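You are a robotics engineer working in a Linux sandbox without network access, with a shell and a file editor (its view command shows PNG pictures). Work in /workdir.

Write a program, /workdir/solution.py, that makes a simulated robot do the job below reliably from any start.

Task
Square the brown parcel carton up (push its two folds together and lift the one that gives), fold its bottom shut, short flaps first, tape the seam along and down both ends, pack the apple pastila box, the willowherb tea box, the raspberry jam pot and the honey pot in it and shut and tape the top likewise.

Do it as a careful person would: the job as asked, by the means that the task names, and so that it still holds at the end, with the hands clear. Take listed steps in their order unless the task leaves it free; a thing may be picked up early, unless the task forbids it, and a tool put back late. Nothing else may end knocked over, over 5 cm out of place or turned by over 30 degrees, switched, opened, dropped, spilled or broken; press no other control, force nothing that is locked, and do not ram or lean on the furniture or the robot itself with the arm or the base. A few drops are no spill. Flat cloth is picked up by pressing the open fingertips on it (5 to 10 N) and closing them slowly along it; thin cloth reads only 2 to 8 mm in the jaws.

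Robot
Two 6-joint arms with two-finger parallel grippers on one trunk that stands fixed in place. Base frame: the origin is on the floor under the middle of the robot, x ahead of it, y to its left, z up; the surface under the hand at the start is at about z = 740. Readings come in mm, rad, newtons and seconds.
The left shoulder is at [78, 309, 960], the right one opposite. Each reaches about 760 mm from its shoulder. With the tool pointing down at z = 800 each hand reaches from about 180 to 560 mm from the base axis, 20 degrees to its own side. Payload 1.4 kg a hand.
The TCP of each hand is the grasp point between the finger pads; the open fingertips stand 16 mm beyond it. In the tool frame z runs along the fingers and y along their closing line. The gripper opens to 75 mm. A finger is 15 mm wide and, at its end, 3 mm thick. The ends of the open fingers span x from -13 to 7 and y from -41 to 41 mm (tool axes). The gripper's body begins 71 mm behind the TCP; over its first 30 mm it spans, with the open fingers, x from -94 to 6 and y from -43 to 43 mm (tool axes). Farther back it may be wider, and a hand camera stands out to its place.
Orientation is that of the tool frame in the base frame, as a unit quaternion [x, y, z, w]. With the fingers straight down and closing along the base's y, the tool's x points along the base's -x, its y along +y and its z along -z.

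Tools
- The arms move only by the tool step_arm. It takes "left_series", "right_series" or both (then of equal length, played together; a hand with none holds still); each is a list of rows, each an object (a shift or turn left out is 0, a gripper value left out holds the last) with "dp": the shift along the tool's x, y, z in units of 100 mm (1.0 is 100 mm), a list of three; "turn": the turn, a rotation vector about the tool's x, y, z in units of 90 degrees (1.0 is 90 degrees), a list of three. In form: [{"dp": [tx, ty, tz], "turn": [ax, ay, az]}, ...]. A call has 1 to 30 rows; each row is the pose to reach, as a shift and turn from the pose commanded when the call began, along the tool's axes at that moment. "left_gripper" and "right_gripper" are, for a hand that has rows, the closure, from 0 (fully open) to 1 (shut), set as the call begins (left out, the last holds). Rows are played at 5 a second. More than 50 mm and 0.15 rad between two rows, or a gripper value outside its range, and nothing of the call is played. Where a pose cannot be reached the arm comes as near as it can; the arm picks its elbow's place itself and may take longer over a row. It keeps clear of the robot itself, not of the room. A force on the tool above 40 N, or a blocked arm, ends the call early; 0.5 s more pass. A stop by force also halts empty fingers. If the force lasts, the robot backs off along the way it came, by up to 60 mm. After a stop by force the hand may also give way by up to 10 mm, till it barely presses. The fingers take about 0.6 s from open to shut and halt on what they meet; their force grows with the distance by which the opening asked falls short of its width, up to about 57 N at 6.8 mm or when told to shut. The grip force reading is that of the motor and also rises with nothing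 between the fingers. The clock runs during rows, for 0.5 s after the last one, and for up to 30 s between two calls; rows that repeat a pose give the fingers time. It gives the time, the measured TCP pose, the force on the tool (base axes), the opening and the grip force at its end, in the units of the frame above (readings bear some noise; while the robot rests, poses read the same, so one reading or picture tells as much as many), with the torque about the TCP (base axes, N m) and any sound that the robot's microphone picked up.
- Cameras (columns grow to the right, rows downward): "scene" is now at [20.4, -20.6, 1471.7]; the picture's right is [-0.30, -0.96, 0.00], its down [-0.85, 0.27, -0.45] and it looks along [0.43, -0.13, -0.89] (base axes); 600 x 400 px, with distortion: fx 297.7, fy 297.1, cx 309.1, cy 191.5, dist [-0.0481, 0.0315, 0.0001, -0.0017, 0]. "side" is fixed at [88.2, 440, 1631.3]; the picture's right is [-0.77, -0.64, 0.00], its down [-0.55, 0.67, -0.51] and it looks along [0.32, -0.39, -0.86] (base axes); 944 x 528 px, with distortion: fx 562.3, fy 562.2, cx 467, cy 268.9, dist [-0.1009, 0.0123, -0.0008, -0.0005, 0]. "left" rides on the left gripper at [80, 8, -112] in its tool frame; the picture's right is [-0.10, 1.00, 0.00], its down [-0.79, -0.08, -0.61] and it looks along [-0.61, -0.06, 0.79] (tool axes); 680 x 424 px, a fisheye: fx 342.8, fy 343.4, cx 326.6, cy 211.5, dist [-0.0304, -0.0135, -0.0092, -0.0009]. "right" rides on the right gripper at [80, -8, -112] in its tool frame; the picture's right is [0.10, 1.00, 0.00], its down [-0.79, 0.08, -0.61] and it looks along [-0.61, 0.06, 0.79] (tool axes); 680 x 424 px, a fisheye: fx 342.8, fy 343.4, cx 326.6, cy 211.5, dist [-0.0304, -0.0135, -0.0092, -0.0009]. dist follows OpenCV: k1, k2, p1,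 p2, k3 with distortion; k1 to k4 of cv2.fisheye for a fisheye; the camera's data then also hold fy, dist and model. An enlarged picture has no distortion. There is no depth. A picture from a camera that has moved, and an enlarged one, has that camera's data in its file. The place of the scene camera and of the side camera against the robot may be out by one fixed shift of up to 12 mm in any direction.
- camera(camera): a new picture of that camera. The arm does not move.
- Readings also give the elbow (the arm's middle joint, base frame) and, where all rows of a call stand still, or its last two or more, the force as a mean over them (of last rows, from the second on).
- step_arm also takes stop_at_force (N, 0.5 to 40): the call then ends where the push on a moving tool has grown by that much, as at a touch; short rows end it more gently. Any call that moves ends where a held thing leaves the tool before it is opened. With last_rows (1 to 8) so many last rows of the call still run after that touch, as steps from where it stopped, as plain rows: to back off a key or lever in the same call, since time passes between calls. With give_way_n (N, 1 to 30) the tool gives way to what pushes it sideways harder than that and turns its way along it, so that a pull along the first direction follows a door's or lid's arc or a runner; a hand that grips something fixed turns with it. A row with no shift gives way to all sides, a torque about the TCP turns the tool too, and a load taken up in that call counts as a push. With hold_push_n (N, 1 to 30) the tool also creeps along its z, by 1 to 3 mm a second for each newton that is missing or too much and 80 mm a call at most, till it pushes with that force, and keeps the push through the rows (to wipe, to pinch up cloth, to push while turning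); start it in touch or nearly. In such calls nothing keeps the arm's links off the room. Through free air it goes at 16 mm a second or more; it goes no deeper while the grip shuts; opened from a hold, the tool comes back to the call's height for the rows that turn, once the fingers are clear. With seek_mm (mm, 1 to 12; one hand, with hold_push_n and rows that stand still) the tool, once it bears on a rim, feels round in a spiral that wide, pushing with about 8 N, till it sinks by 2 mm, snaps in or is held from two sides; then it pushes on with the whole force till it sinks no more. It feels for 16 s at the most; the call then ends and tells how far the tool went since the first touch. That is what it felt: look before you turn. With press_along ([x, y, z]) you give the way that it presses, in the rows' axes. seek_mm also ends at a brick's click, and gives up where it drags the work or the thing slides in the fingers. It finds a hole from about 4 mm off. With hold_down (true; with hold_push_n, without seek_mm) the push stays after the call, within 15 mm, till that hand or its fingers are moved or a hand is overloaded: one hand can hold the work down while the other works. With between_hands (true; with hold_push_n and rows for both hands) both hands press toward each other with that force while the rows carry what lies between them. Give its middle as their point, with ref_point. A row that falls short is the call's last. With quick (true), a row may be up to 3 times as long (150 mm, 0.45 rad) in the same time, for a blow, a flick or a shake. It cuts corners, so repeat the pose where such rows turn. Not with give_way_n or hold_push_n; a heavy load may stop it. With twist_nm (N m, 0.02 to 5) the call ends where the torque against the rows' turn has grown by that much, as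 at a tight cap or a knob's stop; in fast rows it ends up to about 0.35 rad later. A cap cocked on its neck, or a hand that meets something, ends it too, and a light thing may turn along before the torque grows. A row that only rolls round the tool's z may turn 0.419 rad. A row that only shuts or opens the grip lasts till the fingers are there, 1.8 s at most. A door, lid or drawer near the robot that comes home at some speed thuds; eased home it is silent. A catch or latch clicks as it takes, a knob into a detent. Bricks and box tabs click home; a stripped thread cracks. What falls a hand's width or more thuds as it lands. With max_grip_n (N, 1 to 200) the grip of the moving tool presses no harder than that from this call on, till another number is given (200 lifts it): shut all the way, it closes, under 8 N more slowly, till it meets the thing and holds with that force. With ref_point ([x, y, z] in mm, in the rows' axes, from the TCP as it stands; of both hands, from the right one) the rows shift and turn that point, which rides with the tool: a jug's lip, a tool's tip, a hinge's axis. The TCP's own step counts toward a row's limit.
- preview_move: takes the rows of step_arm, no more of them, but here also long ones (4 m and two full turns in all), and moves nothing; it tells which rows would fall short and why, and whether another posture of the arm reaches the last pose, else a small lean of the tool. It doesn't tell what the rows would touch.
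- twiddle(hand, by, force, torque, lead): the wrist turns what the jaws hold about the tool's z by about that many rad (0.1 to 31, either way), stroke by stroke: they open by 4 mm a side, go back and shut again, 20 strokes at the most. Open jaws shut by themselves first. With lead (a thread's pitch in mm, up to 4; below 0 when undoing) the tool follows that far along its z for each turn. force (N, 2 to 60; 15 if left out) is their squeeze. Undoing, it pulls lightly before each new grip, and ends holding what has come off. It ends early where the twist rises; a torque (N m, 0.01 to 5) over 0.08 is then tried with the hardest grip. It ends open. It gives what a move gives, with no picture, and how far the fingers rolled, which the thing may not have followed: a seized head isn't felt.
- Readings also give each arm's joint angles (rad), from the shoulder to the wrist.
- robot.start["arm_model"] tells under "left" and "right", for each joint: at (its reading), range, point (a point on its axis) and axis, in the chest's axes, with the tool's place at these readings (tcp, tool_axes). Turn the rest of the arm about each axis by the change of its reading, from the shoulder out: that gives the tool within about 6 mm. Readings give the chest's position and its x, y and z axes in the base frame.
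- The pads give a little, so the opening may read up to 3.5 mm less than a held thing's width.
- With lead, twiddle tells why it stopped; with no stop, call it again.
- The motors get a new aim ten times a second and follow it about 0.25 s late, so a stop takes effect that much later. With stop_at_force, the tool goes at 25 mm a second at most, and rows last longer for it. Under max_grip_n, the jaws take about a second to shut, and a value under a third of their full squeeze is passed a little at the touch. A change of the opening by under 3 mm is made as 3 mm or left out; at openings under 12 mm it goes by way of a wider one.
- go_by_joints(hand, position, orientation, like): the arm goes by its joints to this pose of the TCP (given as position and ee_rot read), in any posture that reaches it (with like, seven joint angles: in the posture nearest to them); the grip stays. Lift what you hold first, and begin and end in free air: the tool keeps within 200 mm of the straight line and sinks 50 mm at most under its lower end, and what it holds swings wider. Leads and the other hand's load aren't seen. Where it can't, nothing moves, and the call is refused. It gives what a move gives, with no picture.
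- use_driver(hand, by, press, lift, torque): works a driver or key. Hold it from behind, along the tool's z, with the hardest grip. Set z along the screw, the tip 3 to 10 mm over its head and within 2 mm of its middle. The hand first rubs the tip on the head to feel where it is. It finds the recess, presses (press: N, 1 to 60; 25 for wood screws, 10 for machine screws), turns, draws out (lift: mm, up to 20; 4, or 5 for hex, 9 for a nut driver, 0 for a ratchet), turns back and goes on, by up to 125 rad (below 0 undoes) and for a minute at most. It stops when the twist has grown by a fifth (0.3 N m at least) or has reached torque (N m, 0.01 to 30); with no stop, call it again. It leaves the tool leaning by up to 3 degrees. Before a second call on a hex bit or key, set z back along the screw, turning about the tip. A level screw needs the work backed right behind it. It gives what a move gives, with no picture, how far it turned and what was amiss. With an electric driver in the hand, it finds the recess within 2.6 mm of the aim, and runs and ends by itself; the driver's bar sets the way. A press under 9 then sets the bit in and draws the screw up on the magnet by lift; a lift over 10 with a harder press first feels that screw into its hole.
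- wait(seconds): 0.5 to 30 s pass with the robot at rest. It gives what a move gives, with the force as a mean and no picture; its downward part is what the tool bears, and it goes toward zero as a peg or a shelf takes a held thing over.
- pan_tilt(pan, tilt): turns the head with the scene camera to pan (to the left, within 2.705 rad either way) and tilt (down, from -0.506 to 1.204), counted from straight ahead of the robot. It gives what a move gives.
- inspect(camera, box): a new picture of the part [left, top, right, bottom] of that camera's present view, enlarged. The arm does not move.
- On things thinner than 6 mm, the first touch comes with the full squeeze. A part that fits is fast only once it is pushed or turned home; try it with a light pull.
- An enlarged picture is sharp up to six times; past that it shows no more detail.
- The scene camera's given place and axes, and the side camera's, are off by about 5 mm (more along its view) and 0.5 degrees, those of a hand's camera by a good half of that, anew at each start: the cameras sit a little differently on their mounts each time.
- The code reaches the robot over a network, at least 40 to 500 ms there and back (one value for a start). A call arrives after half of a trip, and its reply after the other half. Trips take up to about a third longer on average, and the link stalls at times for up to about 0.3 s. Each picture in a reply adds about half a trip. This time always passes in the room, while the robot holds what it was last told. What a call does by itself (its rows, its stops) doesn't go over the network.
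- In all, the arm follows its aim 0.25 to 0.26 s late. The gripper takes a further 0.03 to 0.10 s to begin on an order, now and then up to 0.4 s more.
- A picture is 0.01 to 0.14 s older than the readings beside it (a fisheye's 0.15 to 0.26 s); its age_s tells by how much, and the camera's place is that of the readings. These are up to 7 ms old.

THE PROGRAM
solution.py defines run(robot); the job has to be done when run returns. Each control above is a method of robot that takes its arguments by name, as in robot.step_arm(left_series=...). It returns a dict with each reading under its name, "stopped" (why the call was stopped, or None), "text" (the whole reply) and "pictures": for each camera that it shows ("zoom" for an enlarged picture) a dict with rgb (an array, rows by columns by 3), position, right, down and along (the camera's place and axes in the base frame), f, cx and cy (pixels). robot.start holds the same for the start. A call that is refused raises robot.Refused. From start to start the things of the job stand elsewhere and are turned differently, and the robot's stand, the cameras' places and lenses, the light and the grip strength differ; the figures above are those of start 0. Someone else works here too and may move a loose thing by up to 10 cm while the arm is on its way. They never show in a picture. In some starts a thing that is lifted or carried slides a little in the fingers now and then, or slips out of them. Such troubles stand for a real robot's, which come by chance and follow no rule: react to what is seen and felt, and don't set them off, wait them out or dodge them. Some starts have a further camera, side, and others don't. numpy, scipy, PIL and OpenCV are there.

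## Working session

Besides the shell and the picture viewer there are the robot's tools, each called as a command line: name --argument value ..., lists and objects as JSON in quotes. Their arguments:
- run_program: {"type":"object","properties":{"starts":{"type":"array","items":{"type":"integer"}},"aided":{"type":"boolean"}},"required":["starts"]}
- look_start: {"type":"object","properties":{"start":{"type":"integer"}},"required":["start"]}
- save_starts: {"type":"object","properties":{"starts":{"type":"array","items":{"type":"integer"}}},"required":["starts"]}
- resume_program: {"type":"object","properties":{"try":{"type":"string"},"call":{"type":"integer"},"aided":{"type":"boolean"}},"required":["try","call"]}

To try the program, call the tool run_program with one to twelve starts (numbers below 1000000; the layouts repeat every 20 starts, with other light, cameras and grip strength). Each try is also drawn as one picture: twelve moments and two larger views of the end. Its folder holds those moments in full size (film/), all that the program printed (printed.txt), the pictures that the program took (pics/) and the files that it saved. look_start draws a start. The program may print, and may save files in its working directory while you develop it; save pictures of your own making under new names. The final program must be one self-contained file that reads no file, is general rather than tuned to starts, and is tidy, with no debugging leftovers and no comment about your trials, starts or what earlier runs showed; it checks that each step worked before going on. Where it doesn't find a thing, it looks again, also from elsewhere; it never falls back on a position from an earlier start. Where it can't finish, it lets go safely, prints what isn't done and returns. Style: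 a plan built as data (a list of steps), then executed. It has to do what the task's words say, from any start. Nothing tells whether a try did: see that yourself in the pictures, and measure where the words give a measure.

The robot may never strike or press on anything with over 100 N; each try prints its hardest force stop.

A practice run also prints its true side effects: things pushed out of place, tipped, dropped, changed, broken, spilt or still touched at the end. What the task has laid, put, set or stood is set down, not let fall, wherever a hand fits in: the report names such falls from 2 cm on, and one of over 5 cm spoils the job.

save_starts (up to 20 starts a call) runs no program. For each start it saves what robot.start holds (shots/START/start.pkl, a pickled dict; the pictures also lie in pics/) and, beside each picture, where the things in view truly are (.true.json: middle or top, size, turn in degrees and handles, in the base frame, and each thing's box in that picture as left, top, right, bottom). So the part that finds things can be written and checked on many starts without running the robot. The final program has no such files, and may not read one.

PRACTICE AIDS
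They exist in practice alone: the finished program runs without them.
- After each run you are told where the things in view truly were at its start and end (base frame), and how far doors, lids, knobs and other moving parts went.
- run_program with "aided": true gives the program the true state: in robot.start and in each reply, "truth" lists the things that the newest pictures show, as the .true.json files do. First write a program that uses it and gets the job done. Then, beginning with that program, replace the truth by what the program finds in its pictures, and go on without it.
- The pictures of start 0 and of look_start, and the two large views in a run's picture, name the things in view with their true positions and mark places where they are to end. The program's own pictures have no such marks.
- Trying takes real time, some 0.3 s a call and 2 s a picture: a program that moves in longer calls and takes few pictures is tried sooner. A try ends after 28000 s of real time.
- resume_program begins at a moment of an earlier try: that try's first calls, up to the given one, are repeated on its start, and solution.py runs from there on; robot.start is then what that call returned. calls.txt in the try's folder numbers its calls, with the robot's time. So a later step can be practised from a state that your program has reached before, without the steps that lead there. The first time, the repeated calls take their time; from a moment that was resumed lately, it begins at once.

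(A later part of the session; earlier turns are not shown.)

```bash
cd /workdir && cat src/a_arms.py
```

```text
"""Make up a parcel carton with two arms, pack four goods in it and tape it shut.

Lengths are in mm, angles in degrees and forces in newtons, all in the base frame, unless a
name says otherwise. The job is the list PLAN at the end of the file; run() executes it.
"""
import re
from contextlib import suppress
from dataclasses import dataclass, field, replace
from functools import partial

import cv2
import numpy as np
from scipy import ndimage, signal
from scipy.spatial.transform import Rotation

TABLE = 740.0
X, Y, Z = np.eye(3)
HANDS = ("left", "right")


class Trouble(Exception):
    """A step did not come out as it should."""


# ---------------------------------------------------------------- geometry


def vec(*values):
    return np.array(values, float)


def unit(v):
    return v / np.linalg.norm(v)


def cos_sin(angle):
    return np.cos(np.radians(angle)), np.sin(np.radians(angle))


def wrap(angle, period=360):
    return (angle + period / 2) % period - period / 2


def turn(axis, angle):
    return cv2.Rodrigues(unit(axis) * np.radians(angle))[0]


def rotvec(R):
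    return Rotation.from_matrix(R).as_rotvec()


def heading(yaw, pitch, roll=0):
    """Tool axes for fingers that head along yaw, are pitched down and rolled about themselves."""
    return turn(Z, yaw) @ turn(Y, pitch + 90) @ turn(Z, roll)


@dataclass
class Place:
    """An upright frame on the table: x away from the robot, y to its left when yaw is 0."""
    x: float
    y: float
    yaw: float = 0.0

    @property
    def R(self):
        return turn(Z, self.yaw)

    def at(self, x=0.0, y=0.0, z=0.0):
        return vec(self.x, self.y, TABLE) + self.R @ vec(x, y, z)

    def local(self, point):
        return self.R.T @ (point - self.at())

    def moved(self, x, y, yaw=0.0):
        return Place(self.x + x, self.y + y, self.yaw + yaw)

    def near(self, other, distance, angle):
        return (np.hypot(self.x - other.x, self.y - other.y) < distance
                and abs(wrap(self.yaw - other.yaw)) < angle)


# ---------------------------------------------------------------- arms

SHOULDER = {"left": vec(60, 300, 960), "right": vec(60, -300, 960)}
UPPER_ARM, FOREARM, FOREARM_BEND = 264.0, np.hypot(245, 60), np.arctan2(60, 245)
WRIST_TO_TCP = vec(44, 0, 166.3)
JOINT_LOW = vec(-2.57, -1.52, 0.05, -1.52, 0.05, -2.04)
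JOINT_HIGH = vec(2.57, 2.04, 3.04, 1.52, 3.09, 2.04)
STIFFNESS = vec(80, 80, 80, 10, 10, 10)               # N m per rad
FRICTION = vec(0.3, 0.85, 0.85, 0.09, 0.07, 0.05)     # N m
FINGERTIP = vec(0, 0, 16)


@dataclass
class Goal:
    """A pose of the TCP, with the force and torque (N, N m) that the tool is to exert there."""
    p: np.ndarray
    R: np.ndarray
    wrench: np.ndarray = field(default_factory=lambda: np.zeros(6))

    @property
    def tip(self):
        return self.p + self.R @ FINGERTIP

    @property
    def inverse(self):
        return Goal(-self.R.T @ self.p, self.R.T)

    def __matmul__(self, other):
        return Goal(self.p + self.R @ other.p, self.R @ other.R)

    def pushing(self, force, at=None):
        lever = ((self.tip if at is None else at) - self.p) / 1000
        return Goal(self.p, self.R, self.wrench + np.r_[force, np.cross(lever, force)])

    def shifted(self, shift):
        return Goal(self.p + shift, self.R, self.wrench)

    def toward(self, other, share):
        R = self.R @ Rotation.from_rotvec(rotvec(self.R.T @ other.R) * share).as_matrix()
        return Goal(self.p + (other.p - self.p) * share, R,
                    self.wrench + (other.wrench - self.wrench) * share)

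    def rows_to(self, other, step):
        """How many rows the way to the other pose takes, as a real number."""
        return max(np.linalg.norm(other.p - self.p) / step,
                   np.linalg.norm(rotvec(self.R.T @ other.R)) / 0.14)


def tip_at(point, R, spot=FINGERTIP):
    """The goal that puts a spot of the tool on a point."""
    return Goal(point - R @ spot, R)


def small_motion(values, about=0 * Z):
    """A shift (three values) and a turn (three more) about a point, as a pose."""
    R = cv2.Rodrigues(np.radians(values[3:]))[0]
    return Goal(about + values[:3] - R @ about, R)


def solve_joints(hand, goal):
    """Joint angles (rad) for a pose, and the room (rad) that is left to the arm's limits."""
    wrist = goal.p - goal.R @ WRIST_TO_TCP - SHOULDER[hand]
    azimuth = np.arctan2(wrist[1], wrist[0])
    out = vec(np.cos(azimuth), np.sin(azimuth), 0)
    fingers = goal.R[:, 2]
    pitch = np.arctan2(-fingers[2], fingers @ out)
    yaw = np.arccos(np.clip(fingers[1] * out[0] - fingers[0] * out[1], -1, 1))
    unrolled = -np.cos(pitch) * Z - np.sin(pitch) * out
    roll = np.arctan2(-unrolled @ goal.R[:, 1], unrolled @ goal.R[:, 0])
    ahead, up = wrist @ out - 20 - 74 * np.cos(pitch), wrist[2] + 74 * np.sin(pitch)
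    slack = 510 - np.hypot(ahead, up)
    span = np.clip(510 - slack, 60, 510)
    rise = np.arctan2(up, ahead) + np.arccos(
        (UPPER_ARM ** 2 + span ** 2 - FOREARM ** 2) / (2 * UPPER_ARM * span))
    droop = FOREARM_BEND - np.arctan2(up - UPPER_ARM * np.sin(rise), ahead - UPPER_ARM * np.cos(rise))
    q = vec(azimuth, np.pi / 2 - rise, droop + rise, pitch - droop, yaw, roll)
    return q, min((q - JOINT_LOW).min(), (JOINT_HIGH - q).min(), slack / 100)


def joints(hand, goal):
    return solve_joints(hand, goal)[0]


def room(hand, goals):
    return min(solve_joints(hand, goal)[1] for goal in goals)


def pose_of(hand, q):
    out = vec(np.cos(q[0]), np.sin(q[0]), 0)
    droop = q[1] + q[2] - np.pi / 2
    pitch = droop + q[3]
    ahead = 20 + UPPER_ARM * np.sin(q[1]) + FOREARM * np.cos(FOREARM_BEND - droop) + 74 * np.cos(pitch)
    up = UPPER_ARM * np.cos(q[1]) + FOREARM * np.sin(FOREARM_BEND - droop) - 74 * np.sin(pitch)
    azimuth, pitch, yaw, roll = np.degrees([q[0], pitch, q[4], q[5]])
    R = heading(azimuth, pitch) @ turn(X, yaw - 90) @ turn(Z, roll)
    return Goal(SHOULDER[hand] + out * ahead + Z * up + R @ WRIST_TO_TCP, R)


def jacobian(hand, q):
    here, columns = pose_of(hand, q), []
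    for nudge in 1e-5 * np.eye(6):
        there = pose_of(hand, q + nudge)
        spin = there.R @ here.R.T
        columns.append(np.r_[(there.p - here.p) / 1000, spin[2, 1], spin[0, 2], spin[1, 0]] / 1e-5)
    return np.array(columns).T


class Skew:
    """How an arm truly stands: it droops, and the zeros of its joints and its base are off. The
    values are the six zeros, then the shift and turn of a hand that points down ahead of its base."""

    def __init__(self, hand, values=np.zeros(12)):
        ahead = Goal(SHOULDER[hand] + vec(300, 0, -100), heading(0, 90))
        self.hand, self.zeros, self.base = hand, values[:6], small_motion(np.zeros(6))
        self.base = small_motion(values[6:], ahead.p) @ Goal(ahead.p - self.true(ahead).p, np.eye(3))

    def offsets(self, q):
        pitch = q[1:4].sum() - np.pi / 2
        droop = vec(0, 0.45 * np.sin(q[1]), 0, 0.85 * np.cos(pitch), 0.43 * np.sin(pitch) * np.cos(q[4]), 0)
        return np.radians(self.zeros + droop)

    def true(self, read):
        q = joints(self.hand, read)
        return self.base @ pose_of(self.hand, q + self.offsets(q))

    def motor_angles(self, true):
        q = joints(self.hand, self.base.inverse @ true)
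        return q - self.offsets(q)


class Arms:
    """Moves the soft arms. Each command leads its goal by what the joints give under the
    wanted push and under their own friction, and by a trim that takes out what is left."""

    def __init__(self, robot):
        self.robot, self.reading = robot, robot.start
        self.skew = {hand: Skew(hand) for hand in HANDS}
        self.goal = {hand: self.read_pose(hand) for hand in HANDS}
        self.command = dict(self.goal)
        self.drag = {hand: np.zeros(6) for hand in HANDS}
        self.trim = {hand: np.zeros(6) for hand in HANDS}
        self.adrift = dict.fromkeys(HANDS, False)
        self.sounds = ""

    def pose(self, hand):
        return self.skew[hand].true(self.read_pose(hand))

    def read_pose(self, hand):
        return Goal(vec(*self.reading[hand + "_position"]),
                    Rotation.from_quat(self.reading[hand + "_ee_rot"]).as_matrix())

    def opening(self, hand):
        return self.reading[hand + "_opening"]

    def note(self, reply):
        self.reading = reply
        self.sounds += " " + str(reply.get("heard", ""))

    def heard(self):
        """The sounds since this was last asked."""
        sounds, self.sounds = self.sounds, ""
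        return sounds

    def wait(self, seconds):
        self.note(self.robot.wait(seconds=seconds))

    def move(self, left=None, right=None, step=40, jaws=None, hold=0, **options):
        """Go straight through the goals of each hand, both in step. False if stopped on the way."""
        ways = {hand: way if isinstance(way, list) else [way]
                for hand, way in zip(HANDS, (left, right)) if way is not None}
        for hand in jaws or {}:
            ways.setdefault(hand, [self.goal[hand]])
        rows = []
        for leg in range(max(map(len, ways.values()))):
            begin = dict(self.goal)
            end = {hand: way[min(leg, len(way) - 1)] for hand, way in ways.items()}
            count = int(max(begin[hand].rows_to(end[hand], step) for hand in ways)) + 1
            for k in range(1, count + 1):
                last = rows[-1] if rows else self.command
                row = {hand: self.lead(hand, begin[hand].toward(end[hand], k / count)) for hand in ways}
                parts = int(max(last[hand].rows_to(row[hand], min(step + 15, 49)) for hand in ways)) + 1
                rows += [{hand: last[hand].toward(row[hand], j / parts) for hand in ways}
                         for j in range(1, parts + 1)]
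        rows += rows[-1:] * hold
        for hand, opening in (jaws or {}).items():
            options[hand + "_gripper"] = 1 - opening / 75
        return all(self.play(rows[first:first + 30], options) for first in range(0, len(rows), 30))

    def lead(self, hand, goal):
        """Take this goal as the hand's next one and give the command for it."""
        q = joints(hand, goal)
        self.drag[hand] = np.clip(self.drag[hand] + (q - joints(hand, self.goal[hand])) / 0.004, -1, 1)
        self.goal[hand] = goal
        torque = FRICTION * self.drag[hand]
        if goal.wrench.any():
            torque = torque + jacobian(hand, q).T @ goal.wrench
        q = self.skew[hand].motor_angles(goal) + torque / STIFFNESS + self.trim[hand]
        return pose_of(hand, np.clip(q, JOINT_LOW, JOINT_HIGH))

    def play(self, rows, options):
        series = {}
        for hand in rows[0]:
            begin = self.command[hand]
            series[hand + "_series"] = [
                {"dp": (begin.R.T @ (row[hand].p - begin.p) / 100).tolist(),
                 "turn": (rotvec(begin.R.T @ row[hand].R) / (np.pi / 2)).tolist()} for row in rows]
        self.note(self.robot.step_arm(**series, **options))
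        stopped, short = self.reading["stopped"], re.search(r"out of reach\D*(\d+)", self.reading["text"])
        self.command.update(rows[min(int(short[1]), len(rows)) - 1 if short else -1])
        if not stopped and not short:
            return True
        for hand in rows[0]:
            self.goal[hand], self.drag[hand], self.trim[hand] = self.pose(hand), np.zeros(6), np.zeros(6)
            self.adrift[hand] = not stopped
            if stopped:
                self.command[hand] = self.read_pose(hand)
        return False

    def anchor(self, hand):
        """After a row that fell short the command is known only roughly: set it outright."""
        pose = self.read_pose(hand)
        with suppress(self.robot.Refused):
            self.note(self.robot.go_by_joints(hand=hand, position=self.reading[hand + "_position"],
                                              orientation=self.reading[hand + "_ee_rot"],
                                              like=self.reading[hand + "_joint angles"]))
            self.command[hand], self.adrift[hand] = pose, False

    def swing(self, left=None, right=None, **options):
        """Go through free air by the joints."""
        ends = {hand: goal for hand, goal in zip(HANDS, (left, right)) if goal is not None}
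        for _ in range(2):
            for hand in filter(self.adrift.get, ends):
                self.anchor(hand)
            spans = {hand: (joints(hand, self.goal[hand]), joints(hand, end)) for hand, end in ends.items()}
            count = int(max(np.abs(b - a).max() for a, b in spans.values()) / 0.35) + 1
            ways = {}
            for hand, (a, b) in spans.items():
                self.trim[hand] = np.zeros(6)
                ways[hand] = [replace(pose_of(hand, a + (b - a) * share),
                                      wrench=self.goal[hand].toward(ends[hand], share).wrench)
                              for share in np.arange(1, count + 1) / count]
            if self.move(**ways, **options):
                return
        raise Trouble("an arm was stopped on its way")

    def reach(self, left=None, right=None, **options):
        """Move, then take out what the hands have fallen short by."""
        arrived = self.move(left, right, **options)
        off = {hand: self.goal[hand] for hand, way in zip(HANDS, (left, right)) if way is not None
               and np.linalg.norm(self.goal[hand].tip - self.pose(hand).tip) > 2.5}
        for hand, goal in off.items():
            self.correct(hand, goal)
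        return arrived and (not off or self.move(**off))

    def correct(self, hand, goal, gain=0.9):
        miss = joints(hand, goal) - joints(hand, self.pose(hand))
        self.trim[hand] = np.clip(self.trim[hand] + gain * miss, -0.06, 0.06)
```

```bash
cd /workdir && cat src/b_things.py
```

```text
# ---------------------------------------------------------------- shapes
# A shape is an array of boxes; a box is four rows: its middle and its three edges.

def block(middle, size):
    return np.array([[middle, *np.diag(size)]], float)


def drum(middle, radius, height, sides=20):
    plank = block(0 * Z, (2 * radius, 2 * radius * np.tan(np.pi / sides), height))
    return np.vstack([placed(plank, middle, turn(Z, a)) for a in np.arange(0, 180, 360 / sides)])


def bar(begin, end, thickness):
    across = unit(np.cross(end - begin, vec(0.01, 0.02, 1))) * thickness
    along = unit(end - begin)
    return np.array([[(begin + end) / 2, end - begin + along * thickness, across, np.cross(along, across)]])


def placed(shape, p, R):
    shape = shape @ R.T
    shape[:, 0] += p
    return shape


def first_hit(eye, rays, shape):
    """How far along each ray the shape is met, in lengths of that ray; infinite for a miss."""
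    into_box = np.linalg.inv(shape[:, 1:]).transpose(0, 2, 1)
    start = (into_box @ (eye - shape[:, 0])[..., None]).astype(np.float32)
    slowness = 1 / (into_box @ rays.T + 1e-12).astype(np.float32)
    middle, half = -start * slowness, np.abs(slowness) / 2
    enter, leave = (middle - half).max(1), (middle + half).min(1)
    return np.where((enter < leave) & (enter > 0), enter, np.inf).min(0)


def arm_shape(hand, pose, opening):
    """A generous hull of an arm, for what it hides in a picture."""
    q = joints(hand, pose)
    out = vec(np.cos(q[0]), np.sin(q[0]), 0)
    pitch = q[1:4].sum() - np.pi / 2
    elbow = SHOULDER[hand] + 20 * out + UPPER_ARM * (np.sin(q[1]) * out + np.cos(q[1]) * Z)
    wrist = pose.p - pose.R @ WRIST_TO_TCP
    cuff = wrist - 74 * (np.cos(pitch) * out - np.sin(pitch) * Z)
    parts = [((-44, 0, -130), (86, 86, 120)), ((-44, 0, -78), (112, 125, 40)), ((48, 0, -119), (106, 44, 34))]
    for side in (-1, 1):
        parts += [((x, side * (opening / 2 + y), z), size) for x, y, z, size in (
            (-4, 2, 8, (30, 14, 26)), (-18, 6, -14, (58, 24, 22)), (-44, 14, -45, (110, 42, 42)))]
    tool = placed(np.vstack([block(*part) for part in parts]), pose.p, pose.R)
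    return np.vstack([bar(SHOULDER[hand], elbow, 90), bar(elbow + 35 * Z, cuff, 95), bar(cuff, wrist, 80), tool])


# ---------------------------------------------------------------- the things

LENGTH, WIDTH, FLAP, CARD = 200.0, 140.0, 70.5, 3.5
SHORT_HINGE, LONG_HINGE = 47.0, 50.5                  # from the middle of the walls
MIDDLE_HEIGHT = {"": 73.0, "bottom": 121.0, "top": 54.0}      # of the walls, with that end up
BOARD = 8.0


@dataclass
class Carton:
    """Lying, the place is the middle of the wall on the table; standing, that of the footprint."""
    place: Place
    end_up: str = ""                                  # "" while it lies, "bottom" or "top"
    corner: float = 2.0                               # the angle at its folds, 90 when square
    flaps: tuple = (0.0, 0.0, 0.0, 0.0)               # upper left, right, far, near; 90 when shut
    taped: bool = False                               # its bottom, the far end if it lies again
    name, colour, turns = "carton", "brown", range(-36, 37, 9)

    def at(self, x=0.0, y=0.0, z=0.0):
        """A point of the standing carton, z counted from its shut upper face."""
        return self.place.at(x, y, MIDDLE_HEIGHT[self.end_up] + LONG_HINGE + CARD + z)

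    @property
    def spread(self):
        """How unsure its place, its corner and its flaps are."""
        return vec(30, 30, 10, 8 if self.corner > 5 and not self.taped else 0.1,
                   *[6 if 5 < flap < 80 else 0.3 for flap in self.flaps])

    def varied(self, by):
        return replace(self, place=self.place.moved(*by[:3]), corner=self.corner + by[3],
                       flaps=tuple(self.flaps + by[4:]))

    @property
    def shape(self):
        c, s = cos_sin(self.corner)
        along, across = LENGTH * Y, WIDTH * vec(0, -c, s)
        walls = ((along / 2, across, SHORT_HINGE), (-along / 2, -across, SHORT_HINGE),
                 (across / 2, -along, LONG_HINGE), (-across / 2, along, LONG_HINGE))
        boxes = []
        for (middle, edge, hinge), flap in zip(walls, self.flaps):
            out = unit(vec(0, edge[2], -edge[1]))
            boxes.append([middle + out * CARD / 2, edge + 2 * unit(edge), 2 * hinge * X, out * CARD])
            for end, angle in ((-X, flap), (X, 90 * self.taped)):
                c, s = cos_sin(angle)
                reach, face = (end * c - out * s) * FLAP, (out * c + end * s) * CARD
                boxes.append([middle + end * hinge + (reach + face) / 2, edge - 4 * unit(edge), reach, face])
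        if self.end_up:
            return placed(np.array(boxes), self.place.at(z=MIDDLE_HEIGHT[self.end_up]), self.place.R @ turn(Y, 90))
        return placed(np.array(boxes), self.place.at(*(across / 2 + CARD * Z)), self.place.R)


@dataclass
class Solid:
    """A rigid thing on the table."""
    place: Place
    spread = vec(30, 30, 10)

    def varied(self, by):
        return replace(self, place=self.place.moved(*by))

    @property
    def shape(self):
        return placed(self.own_shape, self.place.at(), self.place.R)


class Gun(Solid):
    """The tape gun's own frame has x toward its nose and z up while it lies on its side plate."""
    name, colour, turns = "tape gun", "orange", range(-80, 81, 10)
    own_shape = np.vstack([drum(vec(35.5, 7.5, 29), 55, 48), block((-93.5, -17.3, 29), (120, 22, 30))])


GUN_HEIGHT, GUN_WEIGHT = 29.0, 4.2
GUN_HULL = np.vstack([block((68, 0, 0), (190, 145, 74)), block((-90, -17, 0), (140, 40, 46))])
GUN_MASS_CENTRE, ROLLER, ROLLER_RADIUS = vec(10, -10, 0), vec(141.5, -50.5, 0), 12.0
HANDLE_MIDDLE, HANDLE_NECK = vec(-80, -17.3, -5), vec(-46, -17.3, -5)


@dataclass
class Good(Solid):
    name: str
    colour: str
    size: tuple                                       # between the jaws, along them, height
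    grip_height: float
    squeeze: float
    weight: float
    slot: tuple                                       # x and y of its foot in the carton
    hand_yaw: float                                   # of the hand in the carton
    lean: tuple                                       # of the hand toward x and y there

    @property
    def round(self):
        return self.size[0] == self.size[1]

    @property
    def turns(self):
        return [0] if self.round else range(-90, 90, 10)

    @property
    def own_shape(self):
        """All of a box; of a pot, the lid that bears its colour."""
        if self.round:
            return drum(Z * (BOARD + self.size[2] - 6), self.size[0] / 2, 12)
        return block(Z * (BOARD + self.size[2] / 2), self.size)


GOODS_AREA = Place(480, 100)                          # where the search for the goods begins
PASTILA = Good(GOODS_AREA, "apple pastila box", "pink", (45, 110, 35), 34, 12, 1.0, (38, 36), -90, (-13, -6))
TEA = Good(GOODS_AREA, "willowherb tea box", "green", (45, 75, 70), 62, 12, 0.6, (-36, 50), -90, (11, 0))
JAM = Good(GOODS_AREA, "raspberry jam pot", "red", (52, 52, 74), 65, 25, 1.9, (-35, -64), 0, (0, 12))
HONEY = Good(GOODS_AREA, "honey pot", "yellow", (52, 52, 74), 65, 25, 1.9, (35, -64), -180, (0, 12))
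```

```bash
cd /workdir && cat src/c_see.py
```

```text
# ---------------------------------------------------------------- seeing

def colour_map(rgb, colour):
    """How much each pixel looks like a thing of that colour, from 0 to 1."""
    rgb = cv2.GaussianBlur(rgb.astype(np.float32), (0, 0), 0.8)
    pixels = rgb[::5, ::5].reshape(-1, 3)
    tint = (pixels[:, 0] - pixels[:, 2]) / (pixels[:, 0] + pixels[:, 2] + 30)
    grey = np.median(np.vstack([pixels[(tint > -0.11) & (tint < 0.04) & (pixels[:, 1] > 75)], [[130] * 3] * 300]), 0)
    r, g, b = np.moveaxis(rgb * grey.mean() / grey, 2, 0)

    def ramp(value, low, high):
        return np.clip((value - low) / (high - low), 0, 1)

    def above(one, other, low, high):
        return ramp((one - other) / (one + other + 30), low, high)

    glare = min(1.75 * grey.mean(), 240)
    white = ramp(rgb.min(2), 0.8 * glare, glare)
    if colour == "brown":
        likeness = above(r, b, 0.04, 0.17)
    elif colour == "orange":
        likeness = np.maximum(above(r, b, 0.05, 0.22), white * above(r, b, -0.02, 0.01))
    elif colour == "red":
        likeness = above(r, g, 0.1, 0.3) * above(r, b, 0.1, 0.28)
    elif colour == "yellow":
        likeness = above(np.minimum(r, g), b, 0.15, 0.35)
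    elif colour == "green":
        likeness = np.maximum(above(g, np.maximum(r, b), 0, 0.07), white / 2)
    else:
        likeness = np.maximum(above((r + b) / 2, g, 0.01, 0.05) * above(r, b, 0.3, 0.22), white / 2)
    return cv2.morphologyEx(likeness.astype(np.float32), cv2.MORPH_CLOSE, np.ones((5, 5)))


class View:
    """A picture and the pose of its camera. A coarse grid of rays tells what is hidden in it."""
    CELL = 5

    def __init__(self, picture, correction=small_motion(np.zeros(6))):
        self.rgb = picture["rgb"]
        self.focus = vec(picture["f"], picture.get("fy", picture["f"]))
        self.centre = vec(picture["cx"], picture["cy"])
        self.fisheye = [*picture["dist"][::-1], 1] if picture.get("model") == "fisheye" else None
        axes = Rotation.from_matrix(np.c_[picture["right"], picture["down"], picture["along"]])
        self.pose = correction @ Goal(vec(*picture["position"]), axes.as_matrix())
        self.cells = np.s_[self.CELL // 2::self.CELL, self.CELL // 2::self.CELL]
        self.grid = np.dstack(np.indices(self.rgb.shape[:2])[::-1])[self.cells]
        self.hidden = np.zeros(self.grid.shape[:2], bool)

    def project(self, points, pose=None):
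        pose = pose or self.pose
        local = (np.atleast_2d(points) - pose.p) @ pose.R
        scale = 1 / local[:, 2]
        if self.fisheye:
            radius = np.hypot(local[:, 0], local[:, 1]) + 1e-9
            angle = np.arctan2(radius, local[:, 2])
            scale = angle * np.polyval(self.fisheye, np.minimum(angle, 1.3) ** 2) / radius
        return local[:, :2] * scale[:, None] * self.focus + self.centre

    def rays(self, pixels):
        plane = (np.reshape(pixels, (-1, 2)) - self.centre) / self.focus
        radius = np.hypot(*plane.T) + 1e-9
        angle = np.arctan(radius)
        if self.fisheye:
            angles = np.linspace(0, 1.4, 60)
            angle = np.interp(radius, angles * np.polyval(self.fisheye, angles ** 2), angles)
        return np.c_[plane * (np.sin(angle) / radius)[:, None], np.cos(angle)] @ self.pose.R.T

    def depth(self, shape):
        return first_hit(self.pose.p, self.rays(self.grid), shape).reshape(self.hidden.shape)

    def hide(self, shape, before=np.inf):
        self.hidden |= self.depth(shape) < before

    def colour(self, colour):
        """The colour's map, with no number where the picture is hidden."""
        hidden = cv2.resize(self.hidden.astype(np.uint8), self.rgb.shape[1::-1], interpolation=cv2.INTER_NEAREST)
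        return np.where(hidden, np.nan, colour_map(self.rgb, colour))


def sample(image, pixels):
    return ndimage.map_coordinates(image, [pixels[..., 1], pixels[..., 0]], order=1, cval=np.nan)


class Outline:
    """Points on a shape's outline, each matched to the edge of its colour within so many pixels."""

    def __init__(self, view, pose, colour, shape, reach):
        box, axis = np.nonzero(np.linalg.norm(shape[:, 1:], axis=2) > CARD + 1)
        counts = (np.linalg.norm(shape[box, 1 + axis], axis=1) / 7).astype(int) + 1
        along = np.concatenate([(np.arange(n) + 0.5) / n - 0.5 for n in counts])
        box, axis = (np.tile(np.repeat(index, counts), 4) for index in (box, axis))
        spot = np.vstack([np.c_[along, np.tile(corner, (len(along), 1))]
                          for corner in ((-0.5, -0.5), (-0.5, 0.5), (0.5, -0.5), (0.5, 0.5))])
        self.box, self.spot = box, np.take_along_axis(spot, (np.arange(3) - axis[:, None]) % 3, 1)
        points, edges = self.points(shape), shape[box, 1 + axis]
        aside = np.cross(points - pose.p, edges)
        aside *= 0.3 / np.linalg.norm(aside, axis=1, keepdims=True)
        free = [np.isinf(first_hit(pose.p, points + sign * aside - pose.p, shape)) for sign in (1, -1)]
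        pixels = view.project(points, pose)
        normals = (view.project(points + edges / 1000, pose) - pixels)[:, ::-1] * (-1, 1)
        normals *= np.where(free[0], 1, -1)[:, None] / np.linalg.norm(normals, axis=1, keepdims=True)
        rim = free[0] != free[1]
        seen = np.flatnonzero(rim & np.isfinite(sample(colour, pixels + 5 * normals)
                                                + sample(colour, pixels - 5 * normals)))
        steps = np.arange(-reach - 3, reach + 3.1, 1 / 3)
        profiles = sample(colour, pixels[seen, None] + normals[seen, None] * steps[:, None])
        drops = np.nan_to_num(-ndimage.gaussian_filter1d(profiles, 3.6, order=1, truncate=2.5))[:, 9:-9]
        drops *= 1 - 0.4 * (steps[9:-9] / reach) ** 2
        sharp = drops.max(1) > 0.022
        kept = seen[sharp]
        self.box, self.spot, self.normals = box[kept], self.spot[kept], normals[kept]
        self.targets = pixels[kept] + self.normals * steps[9:-9][drops.argmax(1)[sharp], None]
        self.view, self.count, self.seen = view, rim.sum(), len(seen)

    def points(self, shape):
        return shape[self.box, 0] + np.einsum("ni,nij->nj", self.spot, shape[self.box, 1:])

    def misses(self, shape, pose):
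        return ((self.view.project(self.points(shape), pose) - self.targets) * self.normals).sum(1)


def fit(views, colour, scene, spread, reaches=(24, 16, 10, 6, 4, 4)):
    """Vary scene(values), a shape and the views' poses, till its outlines lie on the colour's edges.
    Gives the values and, for each view, the shares of the outline that are in sight and that fit."""
    maps, values = [view.colour(colour) for view in views], np.zeros(len(spread))
    for reach in reaches:
        shape, poses = scene(values * spread)
        outlines = [Outline(*sight, shape, reach) for sight in zip(views, poses, maps)]

        def misses(at):
            shape, poses = scene(at * spread)
            return [outline.misses(shape, pose) for outline, pose in zip(outlines, poses)]

        miss, step = np.concatenate(misses(values)), 0 * values
        slopes = np.array([np.concatenate(misses(values + e / 100)) - miss for e in np.eye(len(values))]) * 100
        for scale in reach * vec(1 / 2, 1 / 3, 1 / 4, 1 / 5, 1 / 5):
            weighted = slopes / (scale ** 2 + (miss + step @ slopes) ** 2) / 2
            step = -np.linalg.solve(weighted @ slopes.T + np.eye(len(values)), weighted @ miss + values)
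        values = values + step
    in_sight = [outline.seen / max(outline.count, 1) for outline in outlines]
    fitting = [(np.abs(miss) < 2.5).sum() / max(outline.seen, 1) for outline, miss in zip(outlines, misses(values))]
    return values * spread, np.array(in_sight), np.array(fitting)


def search(view, thing):
    """The thing moved to where it covers most of its colour and has least of it round about."""
    colour = np.nan_to_num(cv2.blur(view.colour(thing.colour), (view.CELL,) * 2)[view.cells], nan=0.2)
    for turns in (thing.turns, [t for t in thing.turns if abs(t) < 25]):
        trials = []
        for yaw in turns:
            trial = replace(thing, place=thing.place.moved(0, 0, yaw))
            inside = np.isfinite(view.depth(trial.shape))
            pattern = 2.5 * inside - 1.5 * ndimage.binary_dilation(inside, iterations=3)
            scores = signal.correlate(colour - 0.2, pattern, method="fft")
            cell = np.unravel_index(scores.argmax(), scores.shape) - vec(*inside.shape) + 1
            middle = trial.shape[:, 0].mean(0)
            ray = view.rays(view.project(middle) + cell[::-1] * view.CELL)[0]
            shift = view.pose.p + ray * (middle[2] - view.pose.p[2]) / min(ray[2], -0.1) - middle
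            trials.append((scores.max(), replace(trial, place=trial.place.moved(*shift[:2]))))
        thing = max(trials, key=lambda trial: trial[0])[1]
    return thing


def shows_tape(view, carton, spots):
    """Whether the carton is more orange at each (y, z) of its middle plane than beside it."""
    red, _, blue = np.moveaxis(cv2.blur(view.rgb.astype(np.float32), (5, 5)), 2, 0)
    near, middle, far = (sample((red - blue) / (red + blue + 10), view.project([carton.at(x, *spot) for spot in spots]))
                         for x in (-42, 0, 42))
    print('tape', I(100 * near), I(100 * middle), I(100 * far))  # DEV
    return all(middle > np.fmin(near, far) + 0.08)


class Eyes:
    """Finds things by their outlines. The head is turned once and then stays as it is."""
    SCENE_SPREAD = vec(10, 10, 10, 0.5, 0.5, 0.5)
    MOUNT_SPREAD = vec(2.5, 2.5, 2.5, 0.25, 0.25, 0.25)
    SKEW_SPREAD = vec(0.4, 0.5, 0.5, 2.2, 1.5, 1.8, 2.5, 2.5, 3, 0.3, 1, 0.1)

    def __init__(self, robot, arms):
        self.robot, self.arms = robot, arms
        self.mount = {camera: small_motion(np.zeros(6)) for camera in HANDS + ("scene",)}
        self.in_hand = dict.fromkeys(HANDS)           # shapes in the tool's frame
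        self.overview = None

    def face_the_table(self):
        self.robot.pan_tilt(pan=-0.42, tilt=0.92)
        self.overview = View(self.robot.camera(camera="scene")["pictures"]["scene"])

    def close_up(self, point, radius):
        """An enlarged picture from the head of what lies within the radius of a point."""
        half = radius * self.overview.focus / ((point - self.overview.pose.p) @ self.overview.pose.R[:, 2])
        half = np.minimum(half, len(self.overview.rgb) / 2 - 1)
        middle = np.clip(self.overview.project(point)[0], half, self.overview.rgb.shape[1::-1] - half)
        reply = self.robot.inspect(camera="scene", box=[int(v) for v in (*(middle - half), *(middle + half))])
        return self.without_arms(View(reply["pictures"]["zoom"], self.mount["scene"]))

    def from_hand(self, hand):
        correction = self.arms.pose(hand) @ self.mount[hand] @ self.arms.read_pose(hand).inverse
        return self.without_arms(View(self.robot.camera(camera=hand)["pictures"][hand], correction))

    def without_arms(self, view):
        for hand in HANDS:
            pose = self.arms.pose(hand)
            view.hide(arm_shape(hand, pose, self.arms.opening(hand)))
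            if self.in_hand[hand] is not None:
                view.hide(placed(self.in_hand[hand], pose.p, pose.R))
        return view

    def find(self, thing, margin=60, view=None, others=()):
        """The thing as it is seen within the margin of where it is thought to be, or None."""
        shape = thing.shape
        middle = shape[:, 0].mean(0)
        size = (np.linalg.norm(shape[:, 0] - middle, axis=1) + np.linalg.norm(shape[:, 1], axis=1) / 3).max()
        view = view or self.close_up(middle, size + margin)
        for other in others:
            view.hide(other.shape, np.linalg.norm(middle - view.pose.p))
        best = (0.5, None)
        for guess in (lambda: thing, lambda: search(view, thing)):
            guess = guess()
            by, in_sight, fitting = fit([view], thing.colour, lambda by: (guess.varied(by).shape, [view.pose]),
                                        guess.spread)
            found = guess.varied(by)
            filling = view.colour(thing.colour)[view.cells][np.isfinite(view.depth(found.shape))]
            if in_sight[0] > 0.25 and (filling > 0.7).sum() > 0.03 * len(filling) and fitting[0] > best[0]:
                best = (fitting[0], found)
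            if best[0] > 0.8:
                break
        return best[1]

    def calibrate(self, carton, overhead, shots):
        """Learn the errors of arms and cameras from pictures of the flat carton: one from the
        head, and some as (hand, its pose as read, view)."""
        spreads = [vec(30, 30, 5), self.SCENE_SPREAD] + [self.MOUNT_SPREAD] * 2 + [self.SKEW_SPREAD] * 2

        def errors(values):
            place, scene, *rest = np.split(values, np.cumsum([len(spread) for spread in spreads])[:-1])
            mount = {hand: small_motion(part) for hand, part in zip(HANDS, rest[:2])}
            return (replace(carton, place=carton.place.moved(*place)),
                    dict(mount, scene=small_motion(scene, overhead.pose.p)),
                    {hand: Skew(hand, part) for hand, part in zip(HANDS, rest[2:])})

        def scene(values):
            flat, mount, skew = errors(values)
            return flat.shape, [mount["scene"] @ overhead.pose] + [
                skew[hand].true(read) @ mount[hand] @ read.inverse @ view.pose for hand, read, view in shots]

        values, _, fitting = fit([overhead] + [view for _, _, view in shots], carton.colour, scene,
                                 np.concatenate(spreads), (45, 35, 24, 16, 10, 6, 4, 3, 3))
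        if fitting[0] < 0.7 or np.percentile(fitting, 20) < 0.7:
            raise Trouble("the pictures of the flat carton do not agree")
        carton, self.mount, self.arms.skew = errors(values)
        return carton
```

```bash
cd /workdir && sed -n 1,330p src/d_job.py
```

```text
# ---------------------------------------------------------------- the job

PARKED = {"left": Goal(vec(280, 480, 980), heading(35, 80)),
          "right": Goal(vec(190, -570, 990), heading(-65, 80))}
# Joint angles from which a hand's camera sees the flat carton.
SURVEY = {
    "left": [(-44, 50, 51, 38, 105, 97), (-71, 35, 77, 63, 46, 101), (-73, 25, 99, 46, 46, 91),
             (-49, 12, 114, -5, 96, 103), (-40, 49, 50, 52, 132, -38), (-42, 43, 68, 66, 102, -70),
             (-29, 30, 99, 44, 143, -89), (-30, 43, 83, 8, 146, -87)],
    "right": [(-10, 17, 99, 74, 66, -28), (-14, -1, 107, 55, 77, -105), (47, 44, 92, 75, 145, -95),
              (65, 1, 127, 38, 141, -72), (27, 17, 100, 74, 112, 69), (-33, 49, 67, 69, 38, 82),
              (-41, 31, 121, 59, 29, 94), (-58, 3, 142, 14, 25, 91)]}
# Where the arms reach best for each part of the work.
FLAT_PLACE = Place(415, -210, 0)
LYING_PLACE = Place(410, -225, 0)
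FOLDING_PLACE = Place(425, -195, 0)
PACKING_PLACE = Place(315, -118, 22)
GUN_PLACE = Place(420, -620, 38)


class Job:
    """What is known of the robot and the things while the plan runs."""

    def __init__(self, robot):
        self.arms = Arms(robot)
        self.eyes = Eyes(robot, self.arms)
        self.carton, self.gun = Carton(Place(440, -160)), Gun(Place(470, -560))
        self.gun_home = self.gun_grasp = None
        self.goods = {}
        self.attempt = 0

    def see(self, thing, hands_free=True):
        """Look for a thing from the head; failing that, with the arms away, and from the hands."""
        others = [good for good in self.goods.values() if good.name != thing.name]
        found = self.eyes.find(thing, 40, others=others) or self.eyes.find(thing, 170, others=others)
        if found is None and hands_free:
            self.park(*HANDS)
            found = self.eyes.find(thing, 220, others=others)
            for hand in HANDS:
                if found is None:
                    self.arms.swing(**{hand: pose_of(hand, np.radians(SURVEY[hand][0])).shifted(Z * 70)}, hold=2)
                    found = self.eyes.find(thing, view=self.eyes.from_hand(hand))
                    self.park(hand)
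        check(found or not hands_free, f"the {thing.name} is not seen as it should be")
        return found or thing

    def see_carton(self, hands_free=True, **expected):
        self.carton = self.see(replace(self.carton, **expected), hands_free)
        return self.carton.place

    def see_gun(self):
        self.gun = self.see(self.gun)
        return self.gun.place

    def see_good(self, good):
        self.goods[good.name] = self.see(self.goods.get(good.name, good))
        return self.goods[good.name].place

    def park(self, *hands):
        away = {hand: PARKED[hand] for hand in hands if self.arms.goal[hand].rows_to(PARKED[hand], 20) > 1}
        if away:
            self.arms.swing(**away)

    def approach(self, place, see, hover, **options):
        """Bring the hands to their hover goals at a thing, till it is seen to have stayed put."""
        for _ in range(4):
            goals = hover(place)
            self.arms.swing(**goals, **options)
            place, before = see(), place
            if place.near(before, 12, 6):
                if any(self.arms.goal[hand].rows_to(goal, 20) > 1 for hand, goal in goals.items()):
                    self.arms.swing(**goals)
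                return place
        raise Trouble("a thing does not stay where it is")


def check(condition, complaint):
    if not condition:
        raise Trouble(complaint)


def prodding(hand, place, point, lean, spot=FINGERTIP):
    """A fingertip on a point, from the hand's own side: the jaws lie along the place's y and the
    hand leans outward. It is pitched as steeply as the arm's reach allows."""
    tilt = place.R @ turn(X, -lean if hand == "left" else lean)
    goals = [tip_at(point, tilt @ heading(0, pitch), spot) for pitch in range(86, 40, -3)]
    return max(goals, key=lambda goal: min(room(hand, [goal]), 0.3))


def from_end(place, side, lean, tipped=0.0, flip=1):
    """Tool axes for a hand at the carton's left (1) or right (-1) end with the jaws across the
    carton, leaning outward, the fingers tipped away from the robot. With flip -1 the sloping
    edge of the fingers is on the outside."""
    (c, s), (ct, st) = cos_sin(lean), cos_sin(tipped)
    down, outward = vec(st, 0, -ct), side * Y
    x, z = flip * (outward * c + down * s), down * c - outward * s
    return place.R @ np.c_[x, np.cross(z, x), z]


def look_around(job):
    """Find the things, and learn from the flat carton how hands and cameras truly stand."""
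    arms, eyes = job.arms, job.eyes
    job.park(*HANDS)
    eyes.face_the_table()
    place, shots = job.see_carton(), []
    for hand in HANDS:
        for angles in SURVEY[hand]:
            arms.swing(**{hand: pose_of(hand, np.radians(angles))}, hold=2)
            shots.append((hand, arms.read_pose(hand), eyes.from_hand(hand)))
        job.park(hand)
    check(job.see_carton().near(place, 2, 1), "the carton was moved while it was measured")
    job.carton = eyes.calibrate(job.carton, eyes.close_up(place.at(0, -WIDTH / 2), 215), shots)
    job.gun_home = job.see_gun()


def shift_gun(job, to):
    """Carry the gun by the middle of its handle to another place on the table."""
    arms = job.arms

    def handle(place, height=0.0):
        return Goal(place.at(*HANDLE_MIDDLE) + Z * (GUN_HEIGHT + height), heading(place.yaw, 90))

    def carried(place, height):
        return handle(place, height).pushing(Z * GUN_WEIGHT, place.at(*GUN_MASS_CENTRE))

    place = job.approach(job.gun.place, job.see_gun, lambda at: {"right": handle(at, 85)}, jaws={"right": 62})
    arms.reach(right=handle(place, 25), step=20)
    arms.move(right=handle(place), step=15)
    arms.move(jaws={"right": 0}, hold=3, max_grip_n=200)
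    arms.move(right=[carried(place, 30), carried(to, 30)], step=20)
    arms.move(right=[carried(to, 3), handle(to, -2)], step=10)
    arms.move(jaws={"right": 62}, hold=2)
    arms.move(right=handle(to, 90))
    job.gun = Gun(to)


def slide_flat_carton(job):
    """Draw the flat carton with two fingertips to where both hands have room at its folds."""
    arms = job.arms

    def fingers(place, height, force=0.0):
        return tip_at(place.at(0, -70, 2 * CARD + height), heading(place.yaw, 90)).pushing(-Z * force)

    place = job.approach(job.carton.place, job.see_carton, lambda at: {"right": fingers(at, 85)},
                         jaws={"right": 75})
    arms.move(right=[fingers(place, 15), fingers(place, 0, 6)], step=15)
    arms.move(right=fingers(FLAT_PLACE, 0, 6), step=12)
    arms.move(right=fingers(FLAT_PLACE, 70), step=20)
    job.see_carton(place=FLAT_PLACE)


def open_carton(job):
    """Push the two folds together and lift the right one, which gives, till the walls stand."""
    arms, gape = job.arms, (15, 19, 11)[job.attempt % 3]
    upper_finger = vec(4, gape / 2 + 2.5, 16)       # level with the fold when the other is on the table

    def tips(place, corner=0.0, gap=0.0, heights=(0.0, 0.0), force=0.0):
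        c, s = cos_sin(corner)
        left = place.at(-10, LENGTH / 2 + gap, heights[0])
        right = place.at(-10, -LENGTH / 2 - WIDTH * c - gap, WIDTH * s + heights[1])
        push, down = unit(left - right) * force, Z * min(force, 2)
        planted = down + Z * force / 3 if corner < 70 else 0
        return {"left": prodding("left", place, left, 23 + corner / 10).pushing(-push * vec(1, 1, 0) - planted),
                "right": prodding("right", place, right, 24, upper_finger).pushing(
                    push if corner else push - down)}

    def too_far_apart():
        return (np.linalg.norm(arms.pose("left").tip - arms.pose("right").tip)
                - np.linalg.norm(arms.goal["left"].tip - arms.goal["right"].tip))

    place = job.approach(job.carton.place, job.see_carton, lambda at: tips(at, 0, 14, (115, 90)),
                         jaws={"left": 0, "right": gape})
    arms.reach(**tips(place, 0, 14, (20, 28)))
    arms.move(**tips(place, 0, 14, (-8, 0)), step=10)
    low = (arms.pose("left").tip[2] - TABLE,
           (arms.pose("right").p + arms.pose("right").R @ upper_finger)[2] - TABLE)
    for force in (6, 12, 18):
        arms.move(**tips(place, 0, -3, low, force), step=5)
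        check(too_far_apart() > -25, "a fingertip slipped off a fold")
    extra = 0.0
    for corner, force, at in ((20, 14, place), (38, 11, place), (52, 8, place), (64, 6, place),
                              (76, 5, LYING_PLACE), (90, 4, LYING_PLACE)):
        arms.move(**tips(at, corner, -3, (low[0] if at is place else 16, 0), force + extra), step=10)
        extra = np.clip(extra + 0.12 * (too_far_apart() + 5), -2, 8)
    job.carton = Carton(LYING_PLACE, "", 92)


def set_corners(job):
    """Press the walls over beyond the square and hold them there, so that they spring back to it."""
    arms, place = job.arms, job.see_carton()

    def fold(corner, height=0.0):
        c, s = cos_sin(corner)
        return prodding("right", place, place.at(-10, -LENGTH / 2 - WIDTH * c, WIDTH * s + height), 24,
                        vec(4, 10, 16))

    def top(corner, height=0.0):
        c, s = cos_sin(corner)
        return tip_at(place.at(0, 10 - WIDTH * c, 2 * CARD + WIDTH * s + height), from_end(place, 1, 55))

    beside = prodding("left", place, place.at(-10, 122, 60), 32)
    arms.move(right=fold(92).pushing(-Z * 3), left=Goal(arms.goal["left"].p, arms.goal["left"].R), step=15)
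    arms.move(left=[beside, tip_at(place.at(0, 170, 180), top(90).R), top(110, 35)])
    arms.move(right=[fold(a).pushing(-Z * 3) for a in (102, 112)], step=12, jaws={"left": 50})
    arms.move(left=top(112).pushing(-Z * 3), step=15)
    arms.move(left=[top(a).pushing(-Z * 6) for a in (124, 135)], right=[fold(112, 20), fold(95, 50)], step=12)
    arms.wait(8)
    arms.move(left=[top(120), top(105), top(90, 5), top(90, 50)], step=12)
    arms.swing(**PARKED)
    job.see_carton(corner=90)


def across_short_flaps(carton, y, z, tipped=18, force=0.0):
    """The right hand's fingertips over the left short flap and its heel over the right one."""
    goal = tip_at(carton.at(-12, y, z), from_end(carton.place, -1, 37, tipped, -1))
    return goal.pushing(-Z * force).pushing(-Z * force, carton.at(-12, y - 110, z))


def fold_left_flap(job):
    """Bend it in the jaws, which does not push the walls askew, then press it on down."""
    arms = job.arms

    def on_flap(place, angle, lean, radius=48, gape=0.0, force=0.0, pitch=72):
        c, s = cos_sin(angle)
        point = replace(job.carton, place=place).at(-10, 101.75 - radius * s, radius * c - 2 * CARD)
        return tip_at(point, place.R @ turn(X, lean) @ heading(0, pitch), vec(0, gape / 2, 16)).pushing(
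            place.R @ vec(0, -min(c / 2, 0.25), -1) * force)

    job.park("left")
    flap = partial(on_flap, job.approach(job.carton.place, job.see_carton,
                                         lambda at: {"right": on_flap(at, 0, 0, 98, pitch=58)},
                                         jaws={"right": 50}))
    arms.reach(right=flap(0, 0), step=15)
    arms.move(jaws={"right": 0}, hold=2, max_grip_n=200)
    arms.move(right=[flap(a, a, force=force) for a, force in ((0, 3), (20, 6), (42, 6), (61, 6))], step=10)
    arms.move(right=flap(76, 58, 52, 14, 6), jaws={"right": 14}, step=10)
    arms.move(right=[flap(92, 45, 52, 40, 5.5), flap(108, 35, 50, 40, 4.5)], jaws={"right": 40}, step=10, hold=8)
    arms.move(right=[flap(60, 35, 55, 40), flap(35, 25, 95, 40), flap(25, 10, 125, pitch=58)], step=20)
    job.see_carton(flaps=(56, 0, 0, 0))


def fold_right_flap(job):
    """Push it in against the left hand's brace; then the right hand holds both short flaps down."""
    arms, carton = job.arms, job.carton
    left = carton.place.R @ Y

    def brace(gap, z=-22, force=0.0):
        return tip_at(carton.at(0, 105 + gap, z), from_end(carton.place, 1, 56)).pushing(-left * force)

    def on_flap(angle, radius, gap=0.0, force=0.0):
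        c, s = cos_sin(angle)
        goal = across_short_flaps(carton, radius * s - 101.75 - (gap + 5) * c, radius * c + gap * s, 38 - angle / 5)
        return goal.shifted(carton.place.R @ X * 10).pushing((left * c - Z * s) * force)

    arms.swing(brace(45, 45), on_flap(0, 110, 35), jaws={"left": 60, "right": 0})
    arms.reach(brace(18), on_flap(0, 55, 18), step=20)
    for angle, force in ((10, 4), (35, 5.5), (65, 5), (95, 4)):
        arms.move(brace(0, force=max(force * cos_sin(angle)[0], 0)), on_flap(angle, 55, 0, force), step=10)
    arms.move([brace(20), brace(60, 45)], [on_flap(60, 60, 15), across_short_flaps(carton, -30, 65)], step=15)
    job.see_carton(flaps=(56, 54, 0, 0))
    arms.reach(right=across_short_flaps(job.carton, 62, 58))
    arms.move(right=[across_short_flaps(job.carton, 62, 20), across_short_flaps(job.carton, 57, -3, force=2.5)],
              step=10)


def on_long_flap(carton, side, angle, y=70, radius=45, force=0.0):
    """The left hand's jaws about the left corner of the far (1) or near (-1) long flap."""
    c, s = cos_sin(angle)
    hinge = vec(side * 71.75, y, -CARD)
    goal = tip_at(carton.at(*(hinge + radius * vec(-side * s, 0, c))),
                  from_end(carton.place, 1, 82, side * angle))
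    return goal.pushing(-Z * force, carton.at(*hinge))


def fold_long_flap(job, side):
    """Take a long flap by its corner and crease it over the short ones."""
    arms, carton = job.arms, job.carton
    flap, most = partial(on_long_flap, carton, side), 88 if carton.end_up == "bottom" else 80
    arms.swing(left=flap(0, 165, 60), jaws={"left": 52})
    arms.reach(left=flap(0, 125, 50))
    arms.move(left=flap(0), step=15)
    arms.move(jaws={"left": 0}, hold=2, max_grip_n=200)
    arms.move(left=[flap(a, force=1 + a / 8) for a in (12, 24, 35)], step=10)
    if side > 0:
        arms.move(right=[across_short_flaps(carton, 45, 60), across_short_flaps(carton, 20, 100),
                         across_short_flaps(carton, -60, 100)], step=20)
    arms.move(left=[flap(a, force=1 + a / 8) for a in (50, 68, most)], step=10)
    arms.wait(20)
    arms.move(left=[flap(65, force=4), flap(46)], step=15)
    arms.move(jaws={"left": 22}, hold=2)
    arms.move(left=flap(44, 140, 55), step=20)
    job.park("right")
    job.see_carton(flaps=(83, 86, 42, 0 if side > 0 else 42))


def shift_carton(job, to, force):
    """Slide the standing carton between the hands, unless it stands near enough."""
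    height = 88
    for _ in range(3):
        if job.carton.place.near(to, 12, 5):
            return
        take_by_end_walls(job, height, force)
        job.arms.reach(**by_end_walls(to, height + 3, 0, force), step=10)
        leave_end_walls(job, to, height)
        job.see_carton(place=to)


def gun_at(job, roller, R, push=0 * Z):
    """The right hand's goal that puts the gun's roller on a point, with R as the gun's axes."""
    goal = Goal(roller + R @ (job.gun_grasp.p - ROLLER), R @ job.gun_grasp.R)
    return goal.pushing(Z * GUN_WEIGHT, roller + R @ (GUN_MASS_CENTRE - ROLLER)).pushing(push, roller)


def gun_lying(job, place, height):
    return gun_at(job, place.at(*ROLLER) + Z * (GUN_HEIGHT + height), place.R)


def gun_taping(job, y, z, tilt=0.0, push=(0.0, 0.0)):
    """The gun upright in the plane of the seam, its handle tilted toward the left end."""
    c, s = cos_sin(tilt)
    nose, R = vec(0, -s, -c), job.carton.place.R
    return gun_at(job, job.carton.at(0, y, z), R @ np.c_[nose, np.cross(-X, nose), -X], R @ vec(0, *push))


def take_gun(job):
    """Grip the neck of its handle so that the hand is level when the gun is upright."""
    arms = job.arms
```

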